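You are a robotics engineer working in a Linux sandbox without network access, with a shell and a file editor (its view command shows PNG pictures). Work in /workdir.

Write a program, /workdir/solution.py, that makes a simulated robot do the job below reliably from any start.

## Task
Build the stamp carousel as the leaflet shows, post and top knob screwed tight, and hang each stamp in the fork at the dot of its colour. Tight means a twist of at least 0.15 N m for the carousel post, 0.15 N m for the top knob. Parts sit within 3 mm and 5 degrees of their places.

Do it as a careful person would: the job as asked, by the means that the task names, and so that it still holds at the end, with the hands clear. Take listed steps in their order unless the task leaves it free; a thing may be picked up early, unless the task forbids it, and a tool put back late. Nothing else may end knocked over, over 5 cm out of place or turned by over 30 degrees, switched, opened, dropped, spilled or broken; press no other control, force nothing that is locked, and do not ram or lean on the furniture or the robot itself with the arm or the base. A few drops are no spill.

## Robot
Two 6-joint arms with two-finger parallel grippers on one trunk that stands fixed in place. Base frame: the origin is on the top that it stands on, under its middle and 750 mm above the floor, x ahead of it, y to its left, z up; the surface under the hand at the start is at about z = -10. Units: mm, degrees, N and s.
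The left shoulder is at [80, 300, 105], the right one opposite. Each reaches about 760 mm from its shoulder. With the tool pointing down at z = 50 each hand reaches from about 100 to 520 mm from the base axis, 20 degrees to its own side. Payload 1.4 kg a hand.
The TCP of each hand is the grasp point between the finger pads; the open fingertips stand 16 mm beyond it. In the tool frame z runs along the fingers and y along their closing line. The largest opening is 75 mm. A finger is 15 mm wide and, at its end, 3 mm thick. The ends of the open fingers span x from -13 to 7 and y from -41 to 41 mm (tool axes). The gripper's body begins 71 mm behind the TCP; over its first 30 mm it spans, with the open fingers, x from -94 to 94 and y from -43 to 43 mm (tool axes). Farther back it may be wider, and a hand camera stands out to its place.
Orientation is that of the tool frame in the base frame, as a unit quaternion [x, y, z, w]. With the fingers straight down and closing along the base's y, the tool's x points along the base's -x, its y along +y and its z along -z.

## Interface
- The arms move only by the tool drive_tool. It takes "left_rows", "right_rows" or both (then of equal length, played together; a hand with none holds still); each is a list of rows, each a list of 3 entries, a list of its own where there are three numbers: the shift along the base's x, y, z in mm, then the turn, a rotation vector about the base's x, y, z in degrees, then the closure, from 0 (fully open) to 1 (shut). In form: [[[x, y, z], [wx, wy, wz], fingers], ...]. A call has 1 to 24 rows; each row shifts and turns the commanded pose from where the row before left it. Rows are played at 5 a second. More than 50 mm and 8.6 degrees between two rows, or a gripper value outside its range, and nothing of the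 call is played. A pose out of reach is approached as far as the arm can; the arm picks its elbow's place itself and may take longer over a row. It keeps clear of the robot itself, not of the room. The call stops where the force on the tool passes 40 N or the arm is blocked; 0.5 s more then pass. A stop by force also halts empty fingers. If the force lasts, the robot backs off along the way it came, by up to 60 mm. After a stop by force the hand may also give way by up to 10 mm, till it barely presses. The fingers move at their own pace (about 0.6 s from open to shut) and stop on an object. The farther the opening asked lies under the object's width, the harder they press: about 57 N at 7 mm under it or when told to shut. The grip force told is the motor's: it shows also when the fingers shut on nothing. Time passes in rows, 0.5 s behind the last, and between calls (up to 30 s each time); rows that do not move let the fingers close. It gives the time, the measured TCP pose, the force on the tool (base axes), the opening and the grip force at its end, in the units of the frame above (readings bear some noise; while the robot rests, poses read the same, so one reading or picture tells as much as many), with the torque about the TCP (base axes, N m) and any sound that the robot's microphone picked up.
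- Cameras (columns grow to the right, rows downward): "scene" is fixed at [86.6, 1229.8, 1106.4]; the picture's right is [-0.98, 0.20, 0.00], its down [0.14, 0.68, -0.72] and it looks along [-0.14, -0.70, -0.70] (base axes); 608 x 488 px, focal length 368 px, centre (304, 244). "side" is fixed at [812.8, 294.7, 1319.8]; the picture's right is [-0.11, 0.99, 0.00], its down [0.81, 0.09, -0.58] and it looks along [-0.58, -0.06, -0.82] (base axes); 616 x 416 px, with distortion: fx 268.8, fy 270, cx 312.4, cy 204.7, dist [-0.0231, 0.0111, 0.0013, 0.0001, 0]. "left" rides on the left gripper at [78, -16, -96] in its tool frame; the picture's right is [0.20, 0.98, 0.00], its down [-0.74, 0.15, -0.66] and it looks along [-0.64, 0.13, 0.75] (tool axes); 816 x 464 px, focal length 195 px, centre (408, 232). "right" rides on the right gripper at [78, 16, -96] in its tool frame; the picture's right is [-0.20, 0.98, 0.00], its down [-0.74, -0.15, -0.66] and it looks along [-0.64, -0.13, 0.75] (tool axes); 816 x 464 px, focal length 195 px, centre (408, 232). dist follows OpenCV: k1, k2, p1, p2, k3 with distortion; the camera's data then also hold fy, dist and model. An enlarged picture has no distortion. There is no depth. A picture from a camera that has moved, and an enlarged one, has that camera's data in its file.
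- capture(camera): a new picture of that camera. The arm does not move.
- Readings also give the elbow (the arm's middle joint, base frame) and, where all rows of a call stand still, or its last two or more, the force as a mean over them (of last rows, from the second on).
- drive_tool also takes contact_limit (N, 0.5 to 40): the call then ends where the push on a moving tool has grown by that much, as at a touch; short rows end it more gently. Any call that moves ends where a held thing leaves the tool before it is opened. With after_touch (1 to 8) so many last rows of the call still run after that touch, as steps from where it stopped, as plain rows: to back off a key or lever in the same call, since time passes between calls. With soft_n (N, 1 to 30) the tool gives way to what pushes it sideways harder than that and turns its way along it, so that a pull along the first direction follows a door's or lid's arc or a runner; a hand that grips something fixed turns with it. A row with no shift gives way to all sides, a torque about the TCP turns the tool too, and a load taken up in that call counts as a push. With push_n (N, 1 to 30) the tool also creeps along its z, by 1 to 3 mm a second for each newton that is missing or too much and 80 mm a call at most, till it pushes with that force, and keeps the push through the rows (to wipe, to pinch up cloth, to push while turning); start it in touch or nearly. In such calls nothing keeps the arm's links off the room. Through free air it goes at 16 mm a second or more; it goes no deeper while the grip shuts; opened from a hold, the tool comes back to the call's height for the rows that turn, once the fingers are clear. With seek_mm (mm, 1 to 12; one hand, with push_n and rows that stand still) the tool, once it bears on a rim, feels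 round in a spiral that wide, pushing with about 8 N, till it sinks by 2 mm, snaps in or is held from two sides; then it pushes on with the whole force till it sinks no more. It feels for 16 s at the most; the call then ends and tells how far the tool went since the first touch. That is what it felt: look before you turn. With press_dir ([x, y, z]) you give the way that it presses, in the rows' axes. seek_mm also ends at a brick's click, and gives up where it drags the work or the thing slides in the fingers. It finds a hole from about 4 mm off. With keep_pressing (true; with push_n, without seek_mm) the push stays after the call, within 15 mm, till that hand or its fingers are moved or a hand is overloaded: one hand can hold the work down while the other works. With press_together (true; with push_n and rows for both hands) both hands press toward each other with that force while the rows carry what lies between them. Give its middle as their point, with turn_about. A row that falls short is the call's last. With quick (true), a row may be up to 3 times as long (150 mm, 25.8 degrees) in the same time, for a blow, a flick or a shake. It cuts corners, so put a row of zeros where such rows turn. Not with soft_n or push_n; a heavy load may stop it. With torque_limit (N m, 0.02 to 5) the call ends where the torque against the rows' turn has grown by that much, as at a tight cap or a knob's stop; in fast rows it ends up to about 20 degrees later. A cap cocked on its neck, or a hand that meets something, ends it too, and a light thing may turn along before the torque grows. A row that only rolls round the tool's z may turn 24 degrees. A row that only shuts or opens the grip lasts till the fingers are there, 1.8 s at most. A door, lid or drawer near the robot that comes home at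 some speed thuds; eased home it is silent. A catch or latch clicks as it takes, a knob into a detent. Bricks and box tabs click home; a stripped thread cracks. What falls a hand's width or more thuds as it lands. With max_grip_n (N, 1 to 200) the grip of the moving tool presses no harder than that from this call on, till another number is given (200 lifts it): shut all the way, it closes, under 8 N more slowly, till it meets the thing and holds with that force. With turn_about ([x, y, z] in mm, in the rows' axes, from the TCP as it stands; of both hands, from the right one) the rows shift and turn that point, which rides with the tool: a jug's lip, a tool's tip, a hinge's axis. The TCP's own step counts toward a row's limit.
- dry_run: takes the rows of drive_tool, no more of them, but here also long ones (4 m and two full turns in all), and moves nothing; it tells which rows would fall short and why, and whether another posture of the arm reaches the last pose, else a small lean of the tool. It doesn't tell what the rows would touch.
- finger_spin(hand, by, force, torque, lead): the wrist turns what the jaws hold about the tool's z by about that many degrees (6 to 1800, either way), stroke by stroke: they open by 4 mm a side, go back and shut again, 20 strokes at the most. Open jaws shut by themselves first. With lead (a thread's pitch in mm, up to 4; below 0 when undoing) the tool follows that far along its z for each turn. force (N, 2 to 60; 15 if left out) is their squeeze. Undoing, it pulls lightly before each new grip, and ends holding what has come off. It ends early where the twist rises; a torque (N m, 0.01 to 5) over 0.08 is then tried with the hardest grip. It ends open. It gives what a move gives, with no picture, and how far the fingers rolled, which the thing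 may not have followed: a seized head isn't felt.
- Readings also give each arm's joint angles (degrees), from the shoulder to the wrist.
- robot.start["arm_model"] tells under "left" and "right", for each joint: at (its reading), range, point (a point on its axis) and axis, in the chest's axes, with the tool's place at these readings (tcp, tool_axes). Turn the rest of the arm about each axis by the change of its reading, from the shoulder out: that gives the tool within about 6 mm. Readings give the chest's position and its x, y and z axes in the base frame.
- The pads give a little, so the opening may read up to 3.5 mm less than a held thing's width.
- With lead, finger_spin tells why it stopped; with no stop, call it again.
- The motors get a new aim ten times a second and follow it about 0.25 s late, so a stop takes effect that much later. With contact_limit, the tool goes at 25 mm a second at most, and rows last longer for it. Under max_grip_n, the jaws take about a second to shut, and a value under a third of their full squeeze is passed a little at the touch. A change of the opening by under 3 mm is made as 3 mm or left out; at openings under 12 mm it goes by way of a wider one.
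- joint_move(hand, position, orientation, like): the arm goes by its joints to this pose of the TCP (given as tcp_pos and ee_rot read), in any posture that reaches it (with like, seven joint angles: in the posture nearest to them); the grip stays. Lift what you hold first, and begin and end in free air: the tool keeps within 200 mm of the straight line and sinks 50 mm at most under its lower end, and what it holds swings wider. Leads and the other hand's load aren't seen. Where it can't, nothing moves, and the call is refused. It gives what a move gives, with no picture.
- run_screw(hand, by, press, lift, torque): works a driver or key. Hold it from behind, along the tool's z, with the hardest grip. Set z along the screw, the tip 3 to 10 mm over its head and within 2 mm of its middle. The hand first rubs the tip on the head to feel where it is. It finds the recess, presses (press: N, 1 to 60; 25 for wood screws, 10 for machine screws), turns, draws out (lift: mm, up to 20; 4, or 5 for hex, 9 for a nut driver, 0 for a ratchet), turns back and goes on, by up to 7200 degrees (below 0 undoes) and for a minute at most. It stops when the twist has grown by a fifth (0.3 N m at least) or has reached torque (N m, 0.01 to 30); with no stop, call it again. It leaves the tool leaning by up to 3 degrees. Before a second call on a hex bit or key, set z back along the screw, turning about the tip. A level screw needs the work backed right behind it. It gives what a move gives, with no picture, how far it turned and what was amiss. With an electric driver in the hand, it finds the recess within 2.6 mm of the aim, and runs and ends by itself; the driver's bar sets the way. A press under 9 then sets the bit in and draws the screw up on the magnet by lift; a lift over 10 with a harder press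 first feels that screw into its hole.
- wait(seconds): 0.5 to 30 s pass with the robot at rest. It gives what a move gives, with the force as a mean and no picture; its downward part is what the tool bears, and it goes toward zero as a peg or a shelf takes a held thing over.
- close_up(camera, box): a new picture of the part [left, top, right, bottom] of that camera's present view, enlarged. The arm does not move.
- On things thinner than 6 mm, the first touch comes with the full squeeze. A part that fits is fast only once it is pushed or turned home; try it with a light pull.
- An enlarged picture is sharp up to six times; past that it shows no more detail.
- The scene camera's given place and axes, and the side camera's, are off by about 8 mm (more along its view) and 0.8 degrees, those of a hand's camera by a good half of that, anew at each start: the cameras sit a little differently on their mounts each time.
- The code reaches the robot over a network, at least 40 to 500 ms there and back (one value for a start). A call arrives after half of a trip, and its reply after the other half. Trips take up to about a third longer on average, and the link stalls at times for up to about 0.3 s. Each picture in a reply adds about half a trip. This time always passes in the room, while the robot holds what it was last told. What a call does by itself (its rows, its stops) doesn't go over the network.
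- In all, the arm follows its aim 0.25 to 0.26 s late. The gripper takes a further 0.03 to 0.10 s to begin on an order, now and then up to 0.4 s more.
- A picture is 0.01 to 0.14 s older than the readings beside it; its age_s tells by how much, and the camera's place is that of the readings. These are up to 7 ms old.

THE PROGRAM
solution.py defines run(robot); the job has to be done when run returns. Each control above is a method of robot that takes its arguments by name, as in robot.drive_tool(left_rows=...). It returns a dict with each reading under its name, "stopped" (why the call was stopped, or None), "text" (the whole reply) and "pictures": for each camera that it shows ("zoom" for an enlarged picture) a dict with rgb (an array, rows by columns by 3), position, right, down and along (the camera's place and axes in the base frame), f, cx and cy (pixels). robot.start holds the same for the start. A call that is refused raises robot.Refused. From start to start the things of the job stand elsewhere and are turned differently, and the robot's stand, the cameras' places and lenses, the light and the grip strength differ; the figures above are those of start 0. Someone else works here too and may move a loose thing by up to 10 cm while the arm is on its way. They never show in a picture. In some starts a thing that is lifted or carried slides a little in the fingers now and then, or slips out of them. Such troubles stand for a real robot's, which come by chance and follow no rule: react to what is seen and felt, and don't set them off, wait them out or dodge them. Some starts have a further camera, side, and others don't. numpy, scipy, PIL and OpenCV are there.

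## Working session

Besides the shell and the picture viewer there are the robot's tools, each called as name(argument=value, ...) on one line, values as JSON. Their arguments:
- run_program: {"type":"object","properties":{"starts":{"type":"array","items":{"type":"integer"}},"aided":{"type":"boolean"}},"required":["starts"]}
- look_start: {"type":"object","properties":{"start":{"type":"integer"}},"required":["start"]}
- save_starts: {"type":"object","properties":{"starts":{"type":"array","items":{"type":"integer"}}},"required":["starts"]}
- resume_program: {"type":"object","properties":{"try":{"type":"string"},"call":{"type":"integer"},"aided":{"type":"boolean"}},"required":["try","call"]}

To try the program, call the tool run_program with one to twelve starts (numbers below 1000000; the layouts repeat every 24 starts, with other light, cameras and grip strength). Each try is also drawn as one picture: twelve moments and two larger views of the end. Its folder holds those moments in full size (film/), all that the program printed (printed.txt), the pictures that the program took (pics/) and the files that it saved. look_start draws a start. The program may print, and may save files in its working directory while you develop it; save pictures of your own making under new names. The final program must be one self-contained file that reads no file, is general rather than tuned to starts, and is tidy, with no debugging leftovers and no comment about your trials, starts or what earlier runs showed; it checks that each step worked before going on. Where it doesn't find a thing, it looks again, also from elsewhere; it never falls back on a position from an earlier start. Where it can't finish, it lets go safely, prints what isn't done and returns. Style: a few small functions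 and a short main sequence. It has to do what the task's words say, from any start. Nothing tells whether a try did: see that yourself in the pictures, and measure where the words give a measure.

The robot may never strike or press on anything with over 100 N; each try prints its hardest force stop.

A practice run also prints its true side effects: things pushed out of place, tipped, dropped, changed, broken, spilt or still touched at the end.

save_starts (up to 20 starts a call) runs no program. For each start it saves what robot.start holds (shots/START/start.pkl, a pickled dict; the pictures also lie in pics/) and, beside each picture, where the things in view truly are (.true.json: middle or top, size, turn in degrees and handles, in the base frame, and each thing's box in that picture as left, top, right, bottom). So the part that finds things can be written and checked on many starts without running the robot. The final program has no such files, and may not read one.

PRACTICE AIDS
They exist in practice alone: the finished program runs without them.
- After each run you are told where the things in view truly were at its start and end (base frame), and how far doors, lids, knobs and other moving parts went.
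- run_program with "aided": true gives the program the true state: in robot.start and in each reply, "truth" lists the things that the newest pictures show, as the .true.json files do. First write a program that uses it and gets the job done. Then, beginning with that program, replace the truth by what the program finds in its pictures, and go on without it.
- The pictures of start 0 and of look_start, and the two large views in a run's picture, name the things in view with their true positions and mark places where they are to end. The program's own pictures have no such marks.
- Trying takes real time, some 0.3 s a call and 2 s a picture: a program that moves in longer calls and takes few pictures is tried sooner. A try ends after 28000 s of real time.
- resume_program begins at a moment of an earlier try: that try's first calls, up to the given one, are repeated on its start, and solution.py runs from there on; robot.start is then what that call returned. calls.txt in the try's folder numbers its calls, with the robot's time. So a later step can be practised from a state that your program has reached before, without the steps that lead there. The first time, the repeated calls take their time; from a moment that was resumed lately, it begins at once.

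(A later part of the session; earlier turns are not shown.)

```bash
cd /workdir && cat src/55_find.py src/60_skills.py src/70_build.py src/80_main.py
```

```text
# ---------------------------------------------------------------- finding the small parts

WOOD = 143, 116, 80


def votes(colours, rgb):
    """The share of the views that show a colour, for each place."""
    shown = ~colours.mask[..., 0]
    return sum(likeness(seen, rgb) * sure for seen, sure in zip(colours.data, shown)) / (shown.sum(0) + 1)


def patches(cell, places, own, wood):
    """The free places of a grid where a colour makes a small patch, best amid wood; the clearest first."""
    ring = abs(norm(grid(*2 * [np.arange(-5, 6)])) - 5).reshape(11, 11, 1) < .6
    own_round, wood_round = (ndimage.convolve(share, ring / ring.sum()) for share in (own, wood))
    strength = (ndimage.gaussian_filter(own, (1, 1, 0)) - own_round) * (wood_round + .25)
    places, strength = places[strength > .06], strength[strength > .06]
    strength *= np.all([body.room(places) > 2 for body in cell.bodies()], 0)
    strength *= (cell.desk.beside(places) < -10) & (norm((places - cell.foot.middle)[:, :2]) > 18)
    while strength.any():
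        place = places[strength.argmax()]
        strength[norm(places - place) < 30] = 0
        yield place


def resting_poses(cell, part, place):
    """For each way that a part may rest with its colour at a place, the poses that it may be swung to."""
    column = np.linspace(place * (1, 1, 0), place, 50)
    ground = column[np.any([body.room(column) <= 0 for body in cell.bodies()], 0)][-1]
    level = ground[2] <= BOARD + 2 and min(abs(board.beside(place)) for board in cell.boards) > 2.2 * part.radius
    for rest in part.rests:
        rest = laid(part, rest, np.eye(4))
        core, propped = apply(rest, part.core), 0 < lean(rest) < 45
        if core[:, 2].min() - 16 < place[2] - ground[2] < core[:, 2].max() + 20 and not (propped and level):
            swings = np.arange(0, 360 if lean(rest) else 180 if isinstance(part, Stamp) else 1, min(12, 600 / part.height))
            yield turned(EZ, swings, ground) @ pose(-core.mean(0) * (1, 1, 0)) @ rest


def likeliest(part, views, poses):
    """The few of the poses that look best in the views, each shifted to where it does."""
    found = [(search(part, views, [T], 12 + part.height / 4, 3, disagree=2), part.T) for T in poses]
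    return [T for _, T in sorted(found, key=lambda pair: pair[0])[-3:]]


def try_pose(part, views, guess, others):
    """Fits a part in each view by itself, from a guess. Gives a score, up to about 2, and the poses."""
    scores, poses, tilt = [], [], 4 if lean(guess) > 1 else .7
    for view in views:
        share = track(part, view, [([guess], 11)], (3, 3, 3, tilt, tilt, 8), others)
        scores.append(share + search(part, [view], [part.T], 0, 1, others) - tilt / 40)
        poses.append(part.T)
    return np.mean(scores), poses[np.argmax(scores)], poses


def label_vote(view, stamp, T):
    """Above zero where a view puts the lettering on the -y side of a stamp at T, below zero on the other."""
    stamp.T = T
    facing = unit(apply(inv(T), view.eye) - 10 * EZ)[1]
    strip = apply(T, grid(np.arange(-13, 13, .5), [10.2 * np.sign(facing)], (8, 10, 12)))
    shade = np.log(sample(view.image, view.project(strip[view.shows(strip, [stamp])])).mean(1) + 12)
    if len(shade) < 60:
        return 0
    lettering = np.clip(np.median(abs(shade[6:] - shade[:-6])) / .04 - 1, -1, 2)
    return -np.sign(facing) * max(0, abs(facing) - .2) * lettering


def examine(cell, part, place):
    """The pose of the part, if that is what rests at a place; else None."""
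    ghost, views, others = copy.copy(part), [], cell.loose() + cell.stack(Wheel)
    ways = list(resting_poses(cell, part, place))
    for enough, arm in zip((1.05, 1.05, 1, .95) * bool(ways), viewpoints(cell, place)):
        views = views[-1:] + [View(arm, place, 50 + 1.3 * part.height)]
        if len(views) < 2:
            continue
        guesses = [T for poses in ways for T in likeliest(ghost, views, poses)]
        score, T, poses = max((try_pose(ghost, views, T, others) for T in guesses), key=lambda tried: tried[0])
        side = sum(map(label_vote, views, 2 * [ghost], poses)) if isinstance(part, Stamp) else 1
        if score < .75:
            break
        if score > enough and abs(side) > .05:
            search(ghost, views, [T @ turned(EZ, 180 * (side < 0))], 10, 2, others, np.arange(-8, 9, 2))
            return ghost.T
    return None


def find_parts(cell, views):
    """Looks for the small parts whose places are not known; the tall ones first, whose ends look like others."""
    span = np.arange(-650, 650, 5)
    places = apply(cell.desk.T, grid(span, span, (12, 20, 56, 90))).reshape(len(span), len(span), -1, 3)
    places = places if cell.wheel.mounted else places[:, :, :-1]
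    colours = colours_at(views, places)
    wood = votes(colours, WOOD)
    for part in sorted(cell.parts.values(), key=lambda part: -part.height):
        if part.T is None:
            found = (examine(cell, part, place) for place in patches(cell, places, votes(colours, part.rgb), wood))
            part.T = next((T for T in islice(found, 6) if T is not None), None)


def survey(cell):
    """Calibrates the arms that are needed, and finds everything on the desk."""
    views = look_round(cell, cell.arms[0])
    cell.foot.mounted = True
    find_desk(cell, views)
    find_furnishings(cell, views)
    if min(board.T[1, 3] for board in cell.boards) < -150:
        views += look_round(cell, cell.arms[1])
    find_parts(cell, views)


def search_desk(cell):
    """Looks for missing parts from above the carousel and the boards, and from the lookouts."""
    if any(part.T is None for part in cell.parts.values()):
        views = [View(arm) for body in [cell.foot] + cell.boards for arm in islice(viewpoints(cell, body.T[:3, 3]), 3)]
        find_parts(cell, views + [view for arm in cell.arms if arm.ready for view in tour(cell, arm, LOOKOUTS[::2])])


# ---------------------------------------------------------------- handling

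CARRYING_GRIP = 40


def close_view(arm, part):
    return View(arm, part.middle, max(2 * part.radius, .8 * part.height) + 30)


def spins(part, angles):
    return turned(EZ, [0] if type(part) is Part else angles)


def refit(cell, arm, part):
    """Looks closely at a resting part and corrects its pose."""
    view, others, ghost = close_view(arm, part), cell.bodies(part), copy.copy(part)
    stages = [([part.T], 8), (part.T @ spins(part, np.arange(-18, 19, 6)), 16)]
    if track(ghost, view, stages, (5, 5, 2, 3, 3, 8), others) < .38:
        raise Trouble(f"the {part.name} is not where it was")
    part.T = ghost.T
    if lean(part.T) < 4:
        part.T = aligned(part.T)
        fit(part, [view], (3, 3, 1, .3, .3, 4), others, 1)


def refit_stack(cell, arm):
    """Corrects the pose of what is built so far. The wheel may have spun, or tipped toward its stamps."""
    stand, wheel = Group(cell.stack(Part)), cell.wheel
    if wheel.mounted:
        group, view = Group(cell.stack(Wheel, Stamp)), View(arm, wheel.middle, 200)
        tilt = 3 if isinstance(cell.handled, Stamp) else .25
        tips = nudged(aligned(wheel.T), np.c_[np.zeros((9, 3)), np.r_[[0 * EZ], tilt * heading(45 * np.arange(8))]])
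        stages = [([wheel.T], 3), (np.vstack(tips[:, None] @ spins(wheel, [-3, 0, 3])), 4),
                  (wheel.T @ spins(wheel, np.arange(-15, 16, 3)), 10)]
    else:
        group, view = stand, View(arm, cell.stack(Part)[:2][-1].middle, 140)
        tilt, stages = .25, [([stand.T], 8), ([stand.T], 16)]
    before = group.T
    if track(group, view, stages, (4, 4, 2, tilt, tilt, 3 if wheel.mounted else .01), cell.loose()) < .35:
        group.T = before
        raise Trouble("the carousel is not where it was")
    if wheel.mounted:
        stand.T = pose(wheel.T[:3, 3] - before[:3, 3]) @ stand.T


def measure_load(cell, arm):
    """Looks at how the held part sits in the fingers, where it may have slid, swung or spun."""
    part, view = arm.load, close_view(arm, arm.load)
    swings = view.tool @ turned(EY, np.arange(-16, 17, 4), 10 * EZ) @ pose(-10 * EZ) @ part.in_hand
    spun = spins(part, np.arange(-12, 13, 4))
    stages = [(poses, 8) for poses in ([part.T], part.T @ spun, np.vstack(swings[:, None] @ spun))]
    share = track(part, view, stages, (2, 2, .5, 2, 6, 5), cell.stack(Wheel, Stamp), view.tool @ turned(EX, 90))
    if share < .3 or not arm.pinches(part):
        raise Trouble(f"the {part.name} has slipped")
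    part.in_hand = inv(view.tool) @ part.T


def reach_for(cell, arm, part, hold):
    """Brings the open fingers round a part."""
    cell.handled, arm.opening = part, part.width + 16
    travel(cell, arm, arm.solve(part.T @ backed(hold, part)))
    if part.mounted:
        refit_stack(cell, arm)
    else:
        refit(cell, arm, part)
    arm.settle(part.T @ backed(hold, part), 2.5)
    arm.line(part.T @ hold @ pose(-3 * EZ))
    arm.settle(part.T @ hold, 2.2)


def clasp(cell, arm, part, hold):
    reach_for(cell, arm, part, hold)
    arm.grip(0, CARRYING_GRIP)
    if not arm.pinches(part):
        raise Trouble(f"missed the {part.name}")
    arm.load, part.in_hand, part.mounted = part, inv(hold), False


def pick(cell, arm, part, hold):
    clasp(cell, arm, part, hold)
    arm.line(lifting(arm.tool)[-1])
    measure_load(cell, arm)


def hover(arm, T, tolerance=2):
    """Brings the held part to a nearby pose."""
    arm.settle(T @ inv(arm.load.in_hand), tolerance)


def lower(arm, T):
    """Eases the held part down, hopping aside where it catches. Tells whether it came to rest at the pose."""
    goal, hops = T @ inv(arm.load.in_hand), [pose(1.3 * side) for side in heading(np.array([0, 120, 240]))]
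    aside, left = np.eye(4), arm.tool[2, 3] - goal[2, 3]
    while left > -4:
        arm.rock(aside @ lifted(goal, left - 7))
        before, left = left, arm.tool[2, 3] - goal[2, 3]
        if left > before - 3:
            if left < 2.7 or not hops:
                break
            aside = hops.pop()
            arm.rock(aside @ lifted(goal, left + 2))
            left += 1
    return -4 < left < 2.7


def release(arm, part):
    arm.load = None
    arm.grip(part.width + 12)
    arm.line(part.T @ backed(inv(part.T) @ arm.tool, part))


def put_down(cell, arm, T):
    part = arm.load
    travel(cell, arm, arm.solve(lifting(T)[-1] @ inv(part.in_hand)))
    with suppress(Trouble):
        measure_load(cell, arm)
    hover(arm, lifted(T, 7), 3)
    lower(arm, T)
    part.T = T
    release(arm, part)
    refit(cell, arm, part)


def standing_options(cell, part, taking, leaving):
    for rank, spot in zip(range(12), free_spots(cell, part, part.radius)):
        there = grasp_costs(cell, part, lifting(spot))
        onward = pairings(there, there if leaving is None else leaving).min((1, 2, 3), keepdims=True).clip(max=99)
        onward = onward[-np.arange(len(TURNS))] if isinstance(part, Stamp) and leaving is not None else onward.min()
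        yield pairings(taking, there) + onward + rank / 2, spot


def lying_options(cell, part, taking):
    for rank, spot in zip(range(4), free_spots(cell, part, part.height / 2)):
        upright = grasp_costs(cell, part, lifting(spot))
        for T in laid(part, part.T, spot @ turned(EZ, TURNS[::3])):
            there = grasp_costs(cell, part, lifting(T))
            yield (taking + there)[None] + min(pairings(there, upright).min(), 99) + rank / 2, T


def set_aside(cell, part, leaving=None):
    """Stands a part on a free spot, fit for the grasps of leaving; or at least lays it there more handily."""
    taking = grasp_costs(cell, part, lifting(part.T))
    options = [(taking[None] + np.inf, None), *standing_options(cell, part, taking, leaving)]
    if lean(part.T) > 60:
        options += lying_options(cell, part, taking)
    costs, T = min(options, key=lambda option: option[0].min())
    spin, arm, tilt, turn = cheapest(cell, costs)
    pick(cell, arm, part, grasp(part, tilt, turn))
    put_down(cell, arm, T @ spin)


def clear_round(cell, point, radius, *staying):
    for part in cell.loose():
        if part not in staying and norm((part.middle - point)[:2]) < radius + part.radius:
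            set_aside(cell, part)


def fetch(cell, part, way):
    """Carries a part to the far end of its way, changing grasp or arm if it must. Gives the arm and the spin."""
    for relays in range(4):
        leaving = grasp_costs(cell, part, way)
        if np.isinf(leaving.min()):
            break
        costs = pairings(grasp_costs(cell, part, lifting(part.T)), leaving)
        if isinstance(part, Stamp):
            costs[1:] = np.inf
        if costs.min() < 24 + 20 * relays:
            spin, arm, tilt, turn = cheapest(cell, costs)
            pick(cell, arm, part, grasp(part, tilt, turn))
            travel(cell, arm, arm.solve(way[-1] @ spin @ inv(part.in_hand)))
            return arm, spin
        set_aside(cell, part, leaving)
    raise Trouble(f"no way to bring the {part.name} to its place")


# ---------------------------------------------------------------- assembly

SEATS = {"post": 16, "collar": 68, "wheel": 79, "spacer": 98, "knob": 108}
THREADS = {"post": 4, "knob": 5}
TIGHT = .23
FORK, FORK_APPROACH = 68.3, 112


def stack_on(cell, part):
    """Lowers a part over the stud or the post."""
    foot, seat = cell.foot, SEATS[part.name] + THREADS.get(part.name, 0)
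    tip = max(apply(below.T, below.height * EZ)[2] for below in cell.stack(Part)) - foot.T[2, 3]
    if isinstance(part, Wheel):
        clear_round(cell, foot.middle, part.radius + 10, part)
    arm, spin = fetch(cell, part, foot.T @ lifted(np.eye(4), [seat, tip + 22]))
    for above in (18, 6, 6, 6):
        measure_load(cell, arm)
        hover(arm, foot.T @ lifted(spin, tip + above))
        if not isinstance(part, Wheel):
            refit_stack(cell, arm)
        if above < 10 and lower(arm, foot.T @ lifted(spin, seat)):
            break
    else:
        raise Trouble(f"the {part.name} does not go down")
    part.T, part.mounted = foot.T @ lifted(spin, seat), True
    release(arm, part)
    return arm


def screw(cell, part):
    """Spins a part down with a light grip, which slips at the seat, then tightens it with a firm one."""
    proud = np.clip(part.T[2, 3] - seat(cell, part)[2, 3], 0, THREADS[part.name])
    costs = grasp_costs(cell, part, [lifted(part.T, -proud), part.T])
    room = clockwise_room(costs < max(14, costs.min() + 8)).clip(max=195)
    costs = np.where(room >= 60, costs / 4 - room / 15, np.inf)
    sweep, (_, arm, tilt, turn) = room.flat[costs.argmin()], cheapest(cell, costs[None])
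    hold, rubbing = grasp(part, tilt, turn), []
    reach_for(cell, arm, part, hold)

    def arc(start, end):
        angles = np.linspace(start, end, 25)[1:]
        return part.T @ lifted(turned(EZ, -angles), -angles / 150) @ hold

    for _ in range(0, 360 * (THREADS[part.name] + 4), sweep - 10):
        sunk = min(proud, sweep / 360)
        end = sweep - 20 * (proud - sunk < .5)
        arm.grip(0, max(8, 200 / part.width))
        if not arm.pinches(part):
            raise Trouble(f"missed the {part.name}")
        arm.through(arc(0, end), 1)
        if end < sweep:
            rubbing.append(arm.twist)
            arm.grip(0)
            for end in range(end + 4, sweep + 1, 4):
                arm.through(arc(end - 4, end))
                twist = arm.twist - np.clip(np.median(rubbing), .08, .2)
                if twist > TIGHT:
                    part.T = seat(cell, part)
                    release(arm, part)
                    return arm
                if twist < .08:
                    break
        arm.grip(part.width + 14)
        part.T, proud = lifted(part.T, -sunk), proud - sunk
        arm.through(arc(end, 0), 2, quick=True)
        arm.rock(part.T @ hold)
    raise Trouble(f"the {part.name} does not tighten")


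def fork(cell, stamp, out=FORK, above=0):
    """A stamp's pose at the fork of its colour, label outward."""
    facing = cell.wheel.T @ turned(EZ, 45 * list(COLOURS).index(stamp.colour))
    return facing @ turned(EZ, 90, (out, 0, Wheel.PLATE - Stamp.CHIN + above))


def steer(cell, arm, out, above, tolerance):
    """Brings the held stamp, by eye, to a place before its fork or in it."""
    stamp, chin = arm.load, pose(Stamp.CHIN * EZ)
    for _ in range(3):
        hover(arm, fork(cell, stamp, out, above))
        refit_stack(cell, arm)
        measure_load(cell, arm)
        miss = twist_between(stamp.T @ chin, fork(cell, stamp, out, above) @ chin)
        if norm(miss * (1, 1, .4, .2, .2, .6)) < tolerance:
            break


def hang(cell, stamp):
    """Slides a stamp into its fork, or sets it straight if it hangs there already."""
    if stamp.mounted:
        _, arm, tilt, turn = cheapest(cell, grasp_costs(cell, stamp, [stamp.T])[None])
        clasp(cell, arm, stamp, grasp(stamp, tilt, turn))
    else:
        clear_round(cell, fork(cell, stamp, FORK_APPROACH)[:3, 3], stamp.radius + 8, stamp)
        arm, _ = fetch(cell, stamp, [fork(cell, stamp, *stage) for stage in ((FORK, 0), (FORK_APPROACH, 10))])
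        steer(cell, arm, 102, 10, 2.5)
    steer(cell, arm, FORK + 1.5, 8, 4)
    steer(cell, arm, FORK, .5, 1.5)
    stamp.T, stamp.mounted = fork(cell, stamp), True
    release(arm, stamp)
    return arm


def seat(cell, part):
    return fork(cell, part) if isinstance(part, Stamp) else cell.foot.T @ pose(SEATS[part.name] * EZ)


def seat_error(cell, arm, part):
    """Looks for a part at its place on the carousel, and tells how far from it it is."""
    part.mounted = part is cell.wheel
    refit_stack(cell, arm)
    if part.mounted:
        return 0
    part.T = place = seat(cell, part)
    others = [body for body in cell.parts.values() if body.mounted]
    part.mounted = track(part, close_view(arm, part), [([place], 6)], (3, 3, .3, .3, .3, 3), others) > .38
    error, part.T = norm(part.T[:3, 3] - place[:3, 3]), place
    return error if part.mounted else np.inf


def install(cell, part):
    """Puts a part in its place, screws it tight if it has a thread, and checks how it sits."""
    arm = None
    if isinstance(part, Stamp):
        arm = hang(cell, part)
    elif not part.mounted:
        arm = stack_on(cell, part)
    if part.name in THREADS:
        arm = screw(cell, part)
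    if arm and seat_error(cell, arm, part) > 2.3:
        raise Trouble(f"the {part.name} does not sit right")


# ---------------------------------------------------------------- recovery

def leave_load(cell, arm):
    """Puts the held part down on a free spot, leaning as it is."""
    part = arm.load
    for spot in islice(free_spots(cell, part, max(part.radius, part.height / 2 * (lean(part.T) > 45))), 20):
        poses = laid(part, aligned(part.T) if lean(part.T) < 45 else part.T, spot @ turned(EZ, TURNS))
        q = arm.solve(np.array(lifting(poses)) @ inv(part.in_hand))
        room = np.minimum(arm.slack(q), clearance(cell, arm, q, part.width + 12, cell.bodies(part))).min(0)
        if room.max() > 3:
            return put_down(cell, arm, poses[np.where(room > 3, norm(q[0] - arm.q), np.inf).argmin()])
    raise Trouble(f"no place to leave the {part.name}")


def free_hand(cell, arm):
    """Draws a hand back into the open, and puts down what it still holds."""
    if arm.load:
        arm.grip(0, CARRYING_GRIP)
        arm.load = arm.load if arm.pinches(arm.load) else None
    if not arm.load and not arm.opening:
        arm.grip(max(arm.gap, cell.handled.width) + 12)
    haven = lifted(arm.tool, 15) if arm.haven is None else arm.haven
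    if norm(twist_between(arm.tool, haven)) > 4:
        arm.haven = None
        with suppress(Trouble):
            arm.line(lifted(arm.tool, max(0, haven[2, 3] - arm.tool[2, 3])))
            arm.line(haven)
        arm.command = None
    if arm.load:
        leave_load(cell, arm)


def respot(cell, group, spot, levels):
    """Finds the wheel or the foot again near where it was. Gives the arm that looks at it."""
    before = group.T
    places = before[:3, 3] * (1, 1, 0) + grid(*2 * [np.arange(-140, 141, 4)], levels)
    for arm in islice(viewpoints(cell, before[:3, 3]), 4):
        if spot(group, View(arm), places) > .45:
            return next(viewpoints(cell, group.T[:3, 3]), arm)
        group.T = before
    raise Trouble(f"cannot find the {group.first.name}")


def relocate(cell):
    """Finds the wheel and the carousel again. Gives the arm that looks at the carousel."""
    wheel, stand = cell.wheel, Group(cell.stack(Part))
    arm = respot(cell, Group([wheel] + cell.stack(Stamp)), spot_wheel, (BOARD / 2, SEATS["wheel"]))
    wheel.mounted = wheel.T[2, 3] > BOARD
    if wheel.mounted:
        stand.T = pose(wheel.T[:3, 3] * (1, 1, 0))
    else:
        refit(cell, arm, wheel)
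        arm = respot(cell, stand, spot_foot, [0])
    refit_stack(cell, arm)
    return arm


def recover(cell, part):
    """Frees the hands, and finds out anew where the carousel and the parts in doubt are."""
    try:
        for arm in cell.arms:
            free_hand(cell, arm)
    finally:
        for doubtful in {part, cell.handled} - {None, cell.wheel, *(arm.load for arm in cell.arms)}:
            if not doubtful.mounted:
                doubtful.T = None
    arm = relocate(cell)
    if part.mounted and seat_error(cell, arm, part) == np.inf:
        part.T = None
    search_desk(cell)
    if part.T is None and seat_error(cell, relocate(cell), part) == np.inf:
        part.T = None
        raise Trouble(f"cannot find the {part.name}")


# ---------------------------------------------------------------- the job

HANGING_ORDER = ["yellow", "green", "blue", "red", "black", "orange", "white", "purple"]
TRIES = 5


def attempt(robot, cell, part):
    """Installs a part, starting afresh after each setback. Tells whether it worked."""
    for _ in range(TRIES):
        try:
            if cell.upset or part.T is None:
                recover(cell, part)
            cell.upset = False
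            install(cell, part)
            return True
        except (Trouble, robot.Refused) as trouble:
            print(f"Setback with the {part.name}: {trouble}")
            cell.upset = True
            for arm in cell.arms:
                arm.shunned.append(arm.q)
    return False


def stand_clear(robot, cell):
    for arm in 2 * cell.arms:
        with suppress(Trouble, robot.Refused):
            free_hand(cell, arm)
            if abs(arm.q - arm.berth).max() > 8:
                travel(cell, arm, arm.berth)


def run(robot):
    cell = Cell(robot)
    undone = [*SEATS, *(colour + " stamp" for colour in HANGING_ORDER)]
    try:
        survey(cell)
        search_desk(cell)
        for name in list(undone):
            if attempt(robot, cell, cell.parts[name]):
                undone.remove(name)
            elif name in SEATS:
                break
    except (Trouble, robot.Refused) as trouble:
        print(f"Cannot begin: {trouble}")
    stand_clear(robot, cell)
    print("Not done: " + ", ".join(undone) if undone else "The carousel is built and all stamps hang.")
```

```bash
cd /workdir && cat dev/rec.py dev/aid.py dev/full.py dev/off.py dev/sim.py simall.sh mk.sh v.sh r.sh dev/k4.py dev/h2.py dev/k1.py
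```

```text
# ================================================================ practice harness
import pickle as _pk, time as _time, traceback as _tb, os as _os
np.set_printoptions(precision=2, suppress=True, linewidth=250)
cv2.setNumThreads(1)
def log(*a):
    with open('log.txt', 'a') as f: print(f'[{_R.n} {_R.clock:.0f}s cpu{_time.process_time():.0f}]', *a, file=f)
class Rec:
    def __init__(s, robot):
        s.robot, s.start, s.Refused, s.n, s.clock, s.truth = robot, robot.start, robot.Refused, 0, robot.start['clock'], {}
        s.keep('start', {}, s.start)
    def keep(s, name, kw, r):
        s.clock = r.get('clock', s.clock); s.last = r
        for t in r.get('truth') or []:
            if 'centre' in t and t['centre'][2] > -50: s.truth[t['name']] = t
        slim = dict(r); slim['pictures'] = {k: {a: b for a, b in p.items() if a != 'rgb'} for k, p in (r.get('pictures') or {}).items()}
        with open('rec.pkl', 'ab') as f: _pk.dump((s.n, name, kw, slim), f)
        extra = [l for l in r['text'].split('\n') if l and not l.startswith(('left_', 'right_', 'chest', 'head pan', 'clock', 'left joints allow', 'right joints allow'))]
        if extra and name not in ('capture', 'close_up', 'start'): log('TEXT', name, ' | '.join(extra)[:400])
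    def __getattr__(s, name):
        def call(**kw):
            s.n += 1
            r = getattr(s.robot, name)(**kw); s.keep(name, kw, r); return r
        return call
def harness(main):
    def run(robot):
        global _R
        _R = Rec(robot)
        try: main(_R)
        except Exception: log(_tb.format_exc()); print(_tb.format_exc()[-300:])
        log('END')
    return run
def draw(v, bodies=(), others=()):
    im = (255 * (v.image[:, :, ::-1] / 255) ** .75).astype(np.uint8).copy()
    im[cv2.morphologyEx(v.free, cv2.MORPH_GRADIENT, np.ones((2, 2), np.uint8)) > 0] = (255, 0, 255)
    for b in bodies:
        for u in v.project(v.edges(b, [*bodies, *others])[0]): cv2.circle(im, tuple((u * 16).astype(int)), 14, (0, 255, 0), -1, cv2.LINE_AA, 4)
    return im

NAMES = {'foot': 'carousel foot', 'post': 'carousel post', 'collar': 'brass collar', 'wheel': 'stamp wheel', 'spacer': 'nylon spacer', 'knob': 'top knob'}
def true_of(name):
    return _R.truth.get(NAMES.get(name)) or next((t for n, t in _R.truth.items() if n.endswith('stamp') and name.endswith('stamp') and n.split()[0] == name.split()[0]), None)
def tr(*names):
    return ' '.join(f"{n}:{t['centre']} y{t['yaw']} t{t['tilt']}" for n in names if (t := true_of(n)))
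def true_pose(n):
    t = true_of(n); return _S['G'] @ turned(EZ, t['yaw'] - 90 * (n == 'wheel'), (*t['centre'][:2], t['foot_top_z'][0]))
_S = dict(G=None, k=0, quiet=0, tried=[], votes=[])
def gauge(cell):
    f, w = true_of('foot'), true_of('wheel')
    if f and w and _S['G'] is None:
        a = wrap(bearing(cell.wheel.T[:3, 3] - cell.foot.T[:3, 3]) - bearing(np.subtract(w['centre'], f['centre'])))
        _S['G'] = turned(EZ, a, cell.foot.T[:3, 3]) @ pose(-np.array([*f['centre'][:2], f['foot_top_z'][0]]))
def around(name):
    def deco(g):
        f = globals()[name]; globals()[name] = lambda *a, **k: g(f, *a, **k)
    return deco
def _by(n=2): return [x.name for x in _tb.extract_stack() if x.name[0] not in '_<'][-n:]
def _err(b, T=None):
    b = getattr(b, 'first', b); T = b.T if T is None else T
    t = _S['G'] is not None and hasattr(b, 'name') and true_of(b.name)
    return f"err {(apply(T, b.height / 2 * EZ) - apply(_S['G'], t['centre'])).round()} y{wrap(bearing(T[:3, 0]) - bearing(true_pose(b.name)[:3, 0])) * (type(b) != Part):.0f} t{t['tilt']}" if t else ''
def _note(what, share, before, body, views, others=()):
    _S['k'] += 1; k = _S['k']; ps = list(getattr(body, 'places', [body])); n = getattr(ps[0], 'name', 'box'); _os.makedirs('fits', exist_ok=True)
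    log(f'#{k}', what, n, f'{share:.2f}', 'at', body.T[:3, 3].round(1), f'lean {lean(body.T):.1f}', 'moved', twist_between(before, body.T).round(1), _err(body))
    for i, v in enumerate(views[-2:]): cv2.imwrite(f'fits/{k:03d}{"ab"[i]}_{n.split()[0]}_{share:.2f}.jpg', draw(v, [body], others))
    with open('fits.pkl', 'ab') as f: _pk.dump((k, [(getattr(b, 'name', 'box'), b.T) for b in ps], [(v.n, v.T, v.tool, v.gap) for v in views], share, [(b.name, b.T) for b in others if hasattr(b, 'name')], what, before, [v.arm.balance for v in views]), f)
@around('fit')
def _f(f, body, views, spread, others=(), *a, **k):
    before = body.T; r = f(body, views, spread, others, *a, **k)
    if not _S['quiet']: _note(_by(1)[0], r[0], before, body, views, others)
    return r
@around('track')
def _f(f, body, view, stages, spread, others=(), *a, **k):
    before = body.T; _S['quiet'] += 1
    try: r = f(body, view, stages, spread, others, *a, **k)
    finally: _S['quiet'] -= 1
    if not _S['quiet']: _note(_by(1)[0], r, before, body, [view], others)
    return r
@around('try_pose')
def _f(f, part, views, guess, others):
    _S['quiet'] += 1
    try: r = f(part, views, guess, others)
    finally: _S['quiet'] -= 1
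    _S['tried'].append((_R.n, r, views)); return r
@around('label_vote')
def _f(f, *a):
    r = f(*a); _S['votes'].append(round(float(r), 2)); return r
@around('examine')
def _f(f, cell, part, place):
    _S['tried'], _S['votes'] = [], []; T = f(cell, part, place); t = _S['G'] is not None and true_of(part.name)
    log('examine', part.name, place.round(), 'off', t and norm((place - apply(_S['G'], t['centre']))[:2]).round(), 'FOUND ' + _err(part, T) + f' lean {lean(T):.0f}' if T is not None else 'no', 'votes', _S['votes'])
    for n in sorted({x[0] for x in _S['tried']}):
        L = sorted([x for x in _S['tried'] if x[0] == n], key=lambda x: -x[1][0]); ghost = copy.copy(part)
        log('  tried', ' '.join(f'{x[1][0]:.2f}/{lean(x[1][1]):.0f}' for x in L[:7]))
        for v, ghost.T in zip(L[0][2], L[0][1][2]): _note('examine', L[0][1][0], ghost.T, ghost, [v])
    return T
@around('look_round')
def _f(f, cell, arm):
    r = f(cell, arm); gauge(cell); _S['cell'] = cell; log('calib', arm.name, arm.calibration.round(2).tolist()); return r
def _state(cell, what):
    robots = [a.robot for a in cell.arms]
    for a in cell.arms: a.robot = None
    def plain(o):
        if isinstance(o, (Body, Arm, Cell)): return ('obj', type(o).__name__, id(o), {k: plain(v) for k, v in vars(o).items()})
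        if isinstance(o, list): return [plain(x) for x in o]
        if isinstance(o, dict): return {k: plain(v) for k, v in o.items()}
        return o
    with open('states.pkl', 'ab') as f: _pk.dump((_R.n, what, plain(cell), _S['G']), f)
    for a, r in zip(cell.arms, robots): a.robot = r
def revive(s, robot, made=None):
    made = {} if made is None else made
    if isinstance(s, tuple) and len(s) == 4 and isinstance(s[0], str) and s[0] == 'obj':
        if s[2] not in made:
            o = made[s[2]] = object.__new__(globals()[s[1]]); vars(o).update(revive(s[3], robot, made))
            if s[1] == 'Arm': o.robot = robot
        return made[s[2]]
    if isinstance(s, list): return [revive(x, robot, made) for x in s]
    if isinstance(s, dict): return {k: revive(v, robot, made) for k, v in s.items()}
    return s
@around('find_parts')
def _f(f, cell, views):
    _state(cell, ('find_parts', [(v.n, v.T, v.tool, v.gap, v.arm.balance) for v in views])); log('find_parts', len(views), [n for n, p in cell.parts.items() if p.T is None]); return f(cell, views)
@around('cheapest')
def _f(f, cell, costs):
    r = f(cell, costs); log('grasp', _by(1)[0], r[1].name, r[2], r[3], f'cost {costs.min():.0f}'); return r
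for _n in ('install', 'recover'):
    @around(_n)
    def _f(f, cell, part, _n=_n):
        _state(cell, (_n, part.name)); log('BEGIN', _n, part.name); r = f(cell, part); log('DONE', _n, tr(part.name)); return r
_vi = View.__init__
def _vinit(s, *a, **k): _vi(s, *a, **k); s.n = _R.n
View.__init__ = _vinit
_ro = Arm.rock
def _rock(s, goal): _ro(s, goal); log('rock', _by(1)[0], s.tool[:3, 3].round(1), twist_between(goal, s.tool).round(1), np.round(_R.last[s.name + '_wrist_force']), s.gap)
Arm.rock = _rock
def _trouble(s, *a): Exception.__init__(s, *a); log('TROUBLE', *a, _by(7))
Trouble.__init__ = _trouble
_dr = Arm.drive
def _drive(s, aims, *a, **k):
    m0, a0 = s.motors, s.aim; r = _dr(s, aims, *a, **k)
    with open('drives.pkl', 'ab') as f: _pk.dump(dict(n=_R.n, arm=s.name, m0=m0, a0=a0, m=s.motors, a=s.aim, k=len(aims), load=s.load and s.load.name, by=_by(4), tool=s.tool, gap=s.gap, F=_R.last[s.name + '_wrist_force'], T=_R.last[s.name + '_wrist_torque']), f)
    return r
Arm.drive = _drive
run = harness(run)
import sys,glob,pickle,os,json,time
sys.path.insert(0,'/workdir');sys.path.insert(0,'/workdir/dev')
for f in sorted(glob.glob('/workdir/src/*.py')): exec(compile(open(f).read(),f,'exec'))
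from mont import mont
np.set_printoptions(precision=2,suppress=True,linewidth=220)
def oldlog(n): return pickle.load(open(sorted(glob.glob(f'/workdir/runs/{n}*'))[-1]+'/log.pkl','rb'))
class Fake:
    def __init__(s,l):
        n=l['cam'];s.l=l;s.start={n+'_tcp_pos':l['p'],n+'_ee_rot':Rotation.from_matrix(l['R']).as_quat(),n+'_finger_gap':l['gap']}
    def capture(s,camera): return {'pictures':{camera:s.l}}
def oldview(l): return View(Arm(Fake(l),l['cam']))
def draw(v,bodies=(),others=(),mask=True,im=None,col=(0,255,0)):
    im=(255*(v.image[:,:,::-1]/255)**.75).astype(np.uint8).copy() if im is None else im
    if mask: im[cv2.morphologyEx(v.free,cv2.MORPH_GRADIENT,np.ones((2,2),np.uint8))>0]=(255,0,255)
    for b in bodies:
        for u in v.project(v.edges(b,[*bodies,*others])[0]): cv2.circle(im,tuple((u*16).astype(int)),14,col,-1,cv2.LINE_AA,4)
    return im
def records(run):
    d=sorted(glob.glob(f'/workdir/runs/{run}'))[-1];R=[]
    with open(d+'/rec.pkl','rb') as f:
        while 1:
            try:R.append(pickle.load(f))
            except EOFError:break
    files=[f for f in sorted(glob.glob(d+'/pics/*.png'),key=lambda f:int(os.path.basename(f).split('_')[0]))]
    shots=[p for n,name,kw,r in R[1:] for p in r['pictures'].values()]
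    for p,f in zip(shots,files[len(files)-len(shots):]):p['file']=f
    for k,p in R[0][3]['pictures'].items():p['file']=d+f'/pics/000_{k}.png'
    return R
def withrgb(r): return dict(r,pictures={k:dict(p,rgb=cv2.imread(p['file'])[:,:,::-1].copy()) for k,p in r['pictures'].items()})
def tp(r,n):return pose(r[n+'_tcp_pos'],Rotation.from_quat(r[n+'_ee_rot']).as_rotvec(degrees=True))
def cp(p):return pose(p['position'],Rotation.from_matrix(np.array([p['right'],p['down'],p['along']]).T).as_rotvec(degrees=True))
def truths(R):
    T={}
    for n,name,kw,r in R:
        for t in r.get('truth') or []:
            if 'centre' in t and t['centre'][2]>-50:T.setdefault(t['name'],t)
    return T
class Stills:
    """serves the recorded pictures of one standstill"""
    def __init__(s,R): s.start=withrgb(R[0][3])
    def capture(s,camera): return withrgb(s.now[0][1])
    def close_up(s,camera,box): return withrgb(min([x for x in s.now if 'box' in x[0]],key=lambda x:abs(np.array(x[0]['box'])-box).sum())[1]) if len(s.now)>1 else {'pictures':{'zoom':s.capture(camera)['pictures'][camera]}}
def refine_shape(make,p0,sigma,items,reaches=(2,1.5,1,.7,.5,.5,.4)):
    """items: [views, T, spread, others]"""
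    p=np.array(p0,float);sigma=np.array(sigma,float)
    for mm in reaches:
        H=np.diag(1/sigma**2);g=H@(p0-p);sh=[]
        for it in items:
            views,T,spread,others=it;b=make(p);b.T=T;sh.append(fit([b],views,spread,others,reach=max(mm,.5))[0]);T=it[1]=b.T;rows=[]
            for v in views:
                step=max(6/v.scale(T[:3,3]),norm(b.bounds[1]-b.bounds[0])/150)*1.0137;eye=apply(inv(T),v.eye)
                P,A=joined(b.edges(eye,step));ok=v.shows(apply(T,P),[b,*others]);Pw=apply(T,P)[ok];Aw=A[ok]@T[:3,:3].T
                px=np.clip(mm*v.scale(T[:3,3]),2,30);off,clear,J=v.match(Pw,Aw,T[:3,3],px);uv,nn=v.trace(Pw,Aw);K=[]
                for i in range(len(p)):
                    P2=joined(make(p+1e-4*np.eye(len(p))[i]).edges(eye,step))[0]
                    K.append(((v.project(apply(T,P2)[ok])-uv)*nn).sum(1)*1e4 if len(P2)==len(P) else 0*off)
                w=np.sqrt(clear/(px/4)**2/(1+(off/(px/4))**2)/6);rows.append(w[:,None]*np.c_[J,np.array(K).T,off])
            M=np.vstack(rows);M=M.T@M;M[:6,:6]+=np.diag(1/np.square(spread,dtype=float));S=M[6:,6:]-M[6:,:6]@np.linalg.solve(M[:6,:6],M[:6,6:])
            H+=S[:-1,:-1];g+=S[:-1,-1]
        p+=np.linalg.solve(H,g)*1.3
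    print('shape',p,'+-',np.sqrt(np.diag(inv(H))),'share',np.mean(sh).round(2),len(sh));return p
def loadall(f):
    R=[]
    with open(f,'rb') as g:
        while 1:
            try:R.append(pickle.load(g))
            except EOFError:return R
class FixedArm:
    def __init__(s,pic,T,tool,gap):s.robot=s;s.name='x';s.balance=1;s.pic=pic;s.motors=s.play=None;s.gap=gap;s.camera=inv(tool)@T;s.t=tool
    def capture(s,camera):return {'pictures':{'x':s.pic}}
    def tool_at(s,*a):return s.t
_RC={}
def view_of(run,n,T,tool,gap):
    if run not in _RC:_RC[run]={x[0]:x[3] for x in records(run)}
    return View(FixedArm(list(withrgb(_RC[run][n])['pictures'].values())[0],T,tool,gap))
def fits_of(runs,name,minshare=0):
    for run in runs:
        for k,bodies,views,share,others in loadall(sorted(glob.glob(f'/workdir/runs/{run}'))[-1]+'/fits.pkl'):
            for n,T in bodies:
                if n.endswith(name) and share>=minshare:
                    P=make_parts();O=[]
                    for m,U in others+bodies:
                        if m in P and m!=n:P[m].T=U;O.append(P[m])
                    yield run,k,[view_of(run,*v) for v in views[-2:]],T,O
def crop(v,b,im,m=1.25):
    u=v.project(apply(b.T,grid(*b.bounds.T)));c=(u.min(0)+u.max(0))/2;h=int(np.ptp(u,axis=0).max()/2*m)
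    return cv2.getRectSubPix(im,(2*h,2*h),tuple(map(float,c)))
def replay_survey(run):
    """calibrated whole views of a recorded survey (cached)"""
    cache=f'/workdir/runs/{run}/survey.pkl';R=records(run);rob=Stills(R);cell=Cell(rob);P=cell.parts
    if not os.path.exists(cache):
        stands=[];out=[]
        for n,name,kw,r in R[1:]:
            if name=='capture':stands.append([])
            if r['pictures'] and stands:stands[-1].append((kw,r,n))
        for arm in cell.arms:
            n=arm.name;M=inv(tp(R[0][3],n))@cp(R[0][3]['pictures'][n]);fing=None;S=[];VV=[]
            for st in [s for s in stands if s[0][0]['camera']==n][:9]:
                st=[x for x in st if x[2]<st[0][2]+4]+[(R[st[0][2]-1][2],R[st[0][2]-1][3],0)]*(R[st[0][2]-1][1]=='close_up')
                rob.now=st;m=joints(inv(arm.nominal_mount)@cp(list(st[-1][1]['pictures'].values())[0])@inv(M));arm.play=np.clip(m-arm.motors,-1,1);arm.motors=m
                if fing is None:fing=sight_fingers(arm);calibrate(arm,fing,[],[])
                v=View(arm);VV.append(v);v.n=st[0][2]
                S+=filter(None,[sight_landmark(arm,v,b,sp) for b,sp in((P['wheel'],spot_wheel),(P['foot'],spot_foot))])
                v.state=(joints(inv(arm.nominal_mount)@cp(st[0][1]['pictures'][n])@inv(M)),arm.play)
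                calibrate(arm,fing,S,[b for b in(P['wheel'],P['foot']) if b.T is not None and n=='left'])
            for v in VV:v.locate();out.append((v.n,v.T,v.tool,v.gap))
            print(run,n,[(s.body.name[0],twist_between(s.body.T,arm.tool_at(*s.state)@arm.camera@s.seen)[2].round(1)) for s in S])
        pickle.dump((out,P['wheel'].T,P['foot'].T),open(cache,'wb'))
    out,P['wheel'].T,P['foot'].T=pickle.load(open(cache,'rb'));T=truths(R);f,w=T['carousel foot'],T['stamp wheel']
    a=wrap(bearing(P['wheel'].T[:3,3]-P['foot'].T[:3,3])-bearing(np.subtract(w['centre'],f['centre'])))
    G=turned(EZ,a,P['foot'].T[:3,3])@pose(-np.array([*f['centre'][:2],f['foot_top_z'][0]]))
    for t in T.values():t['at']=apply(G,t['centre']);t['turn']=t['yaw']+a
    views=[view_of(run,*v) for v in out]
    for v,o in zip(views,out):v.arm.name=list(_RC[run][o[0]]['pictures'])[0]
    for arm in cell.arms:
        V=[v for v in views if v.arm.name==arm.name]
        if V:arm.balance=130/np.ma.median(colours_at(V,apply(P['wheel'].T,circle(4*EZ,56,9)[0])),(0,1)).filled(130)
        for v in V:v.image*=arm.balance
    _RC.clear();return cell,views,T
def zooms(run,name):
    D=pickle.load(open(f'/workdir/runs/{run}/out.pkl','rb'));V=[]
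    for n,arm,v in D['views']:
        if n==name:V.append(view_of(run,*v));V[-1].image*=D['balance'][arm];V[-1].arm.name=arm
    t=D['truth'].get(name)
    if t:
        t['at']=apply(D['G'],t['centre']);t['T']=D['G']@turned(EZ,t['yaw'],(*t['centre'][:2],t['foot_top_z'][0]))
    return V,t
def revive(s, robot=None, made=None):
    made = {} if made is None else made
    if isinstance(s, tuple) and len(s) == 4 and isinstance(s[0], str) and s[0] == 'obj':
        if s[2] not in made:
            o = made[s[2]] = object.__new__(globals()[s[1]]); vars(o).update(revive(s[3], robot, made))
            if s[1] == 'Arm': o.robot = robot
            if getattr(o,'name','') in make_parts():
                keep={k:vars(o)[k] for k in('T','in_hand','mounted') if k in vars(o)};o.__dict__=dict(vars(make_parts()[o.name]),**keep)
        return made[s[2]]
    if isinstance(s, list): return [revive(x, robot, made) for x in s]
    if isinstance(s, dict): return {k: revive(v, robot, made) for k, v in s.items()}
    return s
def states(run): return loadall(f'/workdir/runs/{run}/states.pkl')
def notes(run): return {x[0]:x for x in loadall(f'/workdir/runs/{run}/fits.pkl')}
def note_view(run,x):
    v=view_of(run,*x[2][-1]);v.image*=x[7][-1];v.n=x[2][-1][0];return v
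"""planner-only simulation on true layouts"""
from off import *
import off,traceback
from truth import truth,starts
NAMES={'foot':'carousel foot','post':'carousel post','collar':'brass collar','wheel':'stamp wheel','spacer':'nylon spacer','knob':'top knob'}
class Rob: pass
def drive(s,aims,pace=1.,rest=4,**o):
    s.motors=s.aim=np.array(aims[-1]);s.gap=s.opening if s.opening else getattr(s,'w',0);s.gn=o.get('max_grip_n',getattr(s,'gn',200));s.twist=.1 if s.gn<100 else .5
    if s.load:s.load.T=s.tool@s.load.in_hand
Arm.drive=drive;Arm.lead=lambda s,q,sense:0*q+1e-6*sense
Arm.settle=lambda s,g,t=0:s.follow(s.solve(g)[None])
for f in('refit','refit_stack','measure_load','seat_error'):setattr(off,f,lambda *a,**k:0)
off.lower=lambda arm,T:arm.follow(arm.solve(T@inv(arm.load.in_hand))[None]) or True
out=[];_r=off.reach_for;_s=off.set_aside;_t=off.travel
def rf(cell,arm,part,hold):
    arm.w=part.width;r=_r(cell,arm,part,hold);out.append(f"{arm.name[0].upper()}{180-np.degrees(np.arctan2(-hold[2,0],hold[2,2]))%360:.0f}");return r
off.reach_for=rf
def sa(cell,part,*a):out.append('('+part.name[:3]);_s(cell,part,*a);out.append(')')
off.set_aside=sa
def make(s):
    T=truth(s);rob=Rob();rob.start=pickle.load(open(f'/workdir/shots/{s}/start.pkl','rb'));cell=Cell(rob);rng=np.random.default_rng(s)
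    z0=T['carousel foot']['foot_top_z'][0]
    for n,p in cell.parts.items():
        t=T.get(NAMES.get(n)) or next((t for m,t in T.items() if m.endswith('stamp') and n.endswith('stamp') and m.split()[0]==n.split()[0]),None)
        if not t:continue
        ax=(EY if t['tilt']>90 and 'stamp' in n else EX)*rng.choice([-1,1])
        p.T=turned(EZ,t['yaw']-90*(n=='wheel'),np.array(t['centre'])-z0*EZ)@turned(ax,t['tilt'])@pose(-p.height/2*EZ)
    K=cell.parts['wheel'].T@turned(EZ,90);K[2,3]=8;y=bearing(K[:3,0]);y=min((-90,-139,180,-180),key=lambda a:abs(a-y))
    cell.boards=[Board(230,270,K@pose((18.5,-26,0))),Board(150,250,K@pose((473.5,-38,0)))]
    D=turned(EZ,y,apply(K,(268,-40,-8)));cell.desk=Board(1200,800,D);cell.walls=[Box((0,-2000,0),(500,2000,2000),D@turned(EZ,a)@pose(d*EX)) for a,d in((90,400),(180,600))]
    L=T.get('carousel leaflet');cell.fixtures.append(Leaflet((turned(EZ,L['yaw'],(*L['centre'][:2],0))@pose(-96.5*EY) if L else D@pose((0,190,0)))@turned(EX,-26.7)))
    cell.parts['foot'].mounted=True
    for a in cell.arms:
        a.calibration[3,2]=-z0
        if a.name=='left' or cell.parts['foot'].T[1,3]<60:a.ready=True;a.berth=PARKED;a.motors=PARKED.copy()
    return cell
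if __name__=='__main__':
  for s in [int(x) for x in sys.argv[1:]] or starts():
    cell=make(s);out.clear();t0=time.time()
    for n in [*SEATS,*(c+' stamp' for c in HANGING_ORDER)]:
        p=cell.parts[n];out.append(' '+n[:3]+':')
        if p.T is None:continue
        try:install(cell,p)
        except Trouble as e:
            out.append(f'!!{e} {[x.name for x in traceback.extract_tb(e.__traceback__)][2:]}')
            if n in SEATS:break
            for a in cell.arms:a.load=None;a.motors=a.berth.copy()
            p.T=None
    print(s,''.join(out),f'{time.time()-t0:.0f}s',flush=True)
#!/bin/bash
cd /workdir; cat "$@" > solution.py; python3 -m py_compile solution.py
#!/bin/bash
# v.sh cols width RUN k k k [RUN k k ...]
c=$1; w=$2; shift 2; f=()
for a in "$@"; do if [[ $a == *start* ]]; then r=$a; else f+=(/workdir/runs/$r/fits/$(printf %03d $a)[ab]_*); fi; done
python3 /workdir/mont.py /tmp/m.png $c $w "${f[@]}"
#!/bin/bash
# r.sh RUN from to [width] [regex]
./lg.sh $1 ${4:-150} | sed 's/ [0-9]*s\]/]/; s/-0\.\([] ]\)/0\1/g; s/\.\([] ]\)/\1/g; s/ \]/]/g; s/ stamp//' | awk -v a=$2 -v b=$3 '{n=substr($1,2)+0} n>=a&&n<=b' | grep -E "${5:-.}"
"""post in-hand score landscape"""
from off import *
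import off
for run,k in (('025_start3',47),('025_start3',50),('025_start3',52),('025_start3',56),('025_start0',54),('025_start0',52)):
    N=notes(run);x=N[k];v=note_view(run,x);p=make_parts()['post'];p.T=x[1][0][1];F=(v.tool@turned(EX,90))
    out=[]
    for name,T0 in(('before',x[6]),):
      for tint in(1,0):
        p.rgb=(92,90,85) if tint else None
        sc=search(p,[v],[T0],10,1.3,axes=F[:3,:3].T);a=apply(inv(T0),p.T[:3,3]);sh=fit(p,[v],(2,2,.5,2,6,5),(),2.5,F)[0]
        out.append(f"tint{tint} sc {sc:.2f} sh {sh:.2f} pinch {apply(inv(v.tool)@p.T,38*EZ).round(1)} d {twist_between(x[1][0][1],p.T).round(1)}")
    print(run,k,f'{x[3]:.2f}',apply(inv(v.tool)@x[6],38*EZ).round(1),*out,sep='\n   ')
from off import *
for run in sys.argv[1:]:
  R=records(run);hist={};W=None;print('==',run,*[f"{s[1][1][:3]}{'!'*(s[1][0]=='recover')}:{s[0]}" for s in states(run) if s[1][0] in('install','recover')])
  for n,name,kw,r in R:
    T={t['name']:t for t in r.get('truth') or [] if 'centre' in t}
    W=T.get('stamp wheel')
    for k,t in T.items():
        if W and W['centre'][2]>50 and k.endswith('stamp') and abs(t['centre'][2]-W['centre'][2]+17)<14:
            d=np.subtract(t['centre'],W['centre']);rr=norm(d[:2]);y=wrap(t['yaw']-W['yaw']-45*list(COLOURS).index(k.split()[0]));h=hist.setdefault(k,[])
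            if 60<rr<80:
                if not h or abs(y-h[-1][2])>1.8:h.append((n,rr,y,t['tilt']))
  for k,v in hist.items():print(k.split()[0],*[f'{n}:{rr:.0f}/{y:.0f}/t{t:.0f}' for n,rr,y,t in v])
import re,sys,numpy as np
np.set_printoptions(precision=1,suppress=True,linewidth=200)
for run in sys.argv[1:]:
    L=[(int(m[1]),np.array(m[2].split(),float)) for l in open(f'/workdir/runs/{run}/log.txt') if (m:=re.match(r'\[(\d+) .*rock settle \[.*?\] \[(.*?)\]',l))]
    n=np.array([x[0] for x in L]);e=np.array([np.linalg.norm(x[1][:3]) for x in L])
    print(run,np.array([np.median(e[(n>=a)&(n<a+60)]) if ((n>=a)&(n<a+60)).any() else 0 for a in range(120,n.max(),60)]))cat: simall.sh: No such file or directory
```

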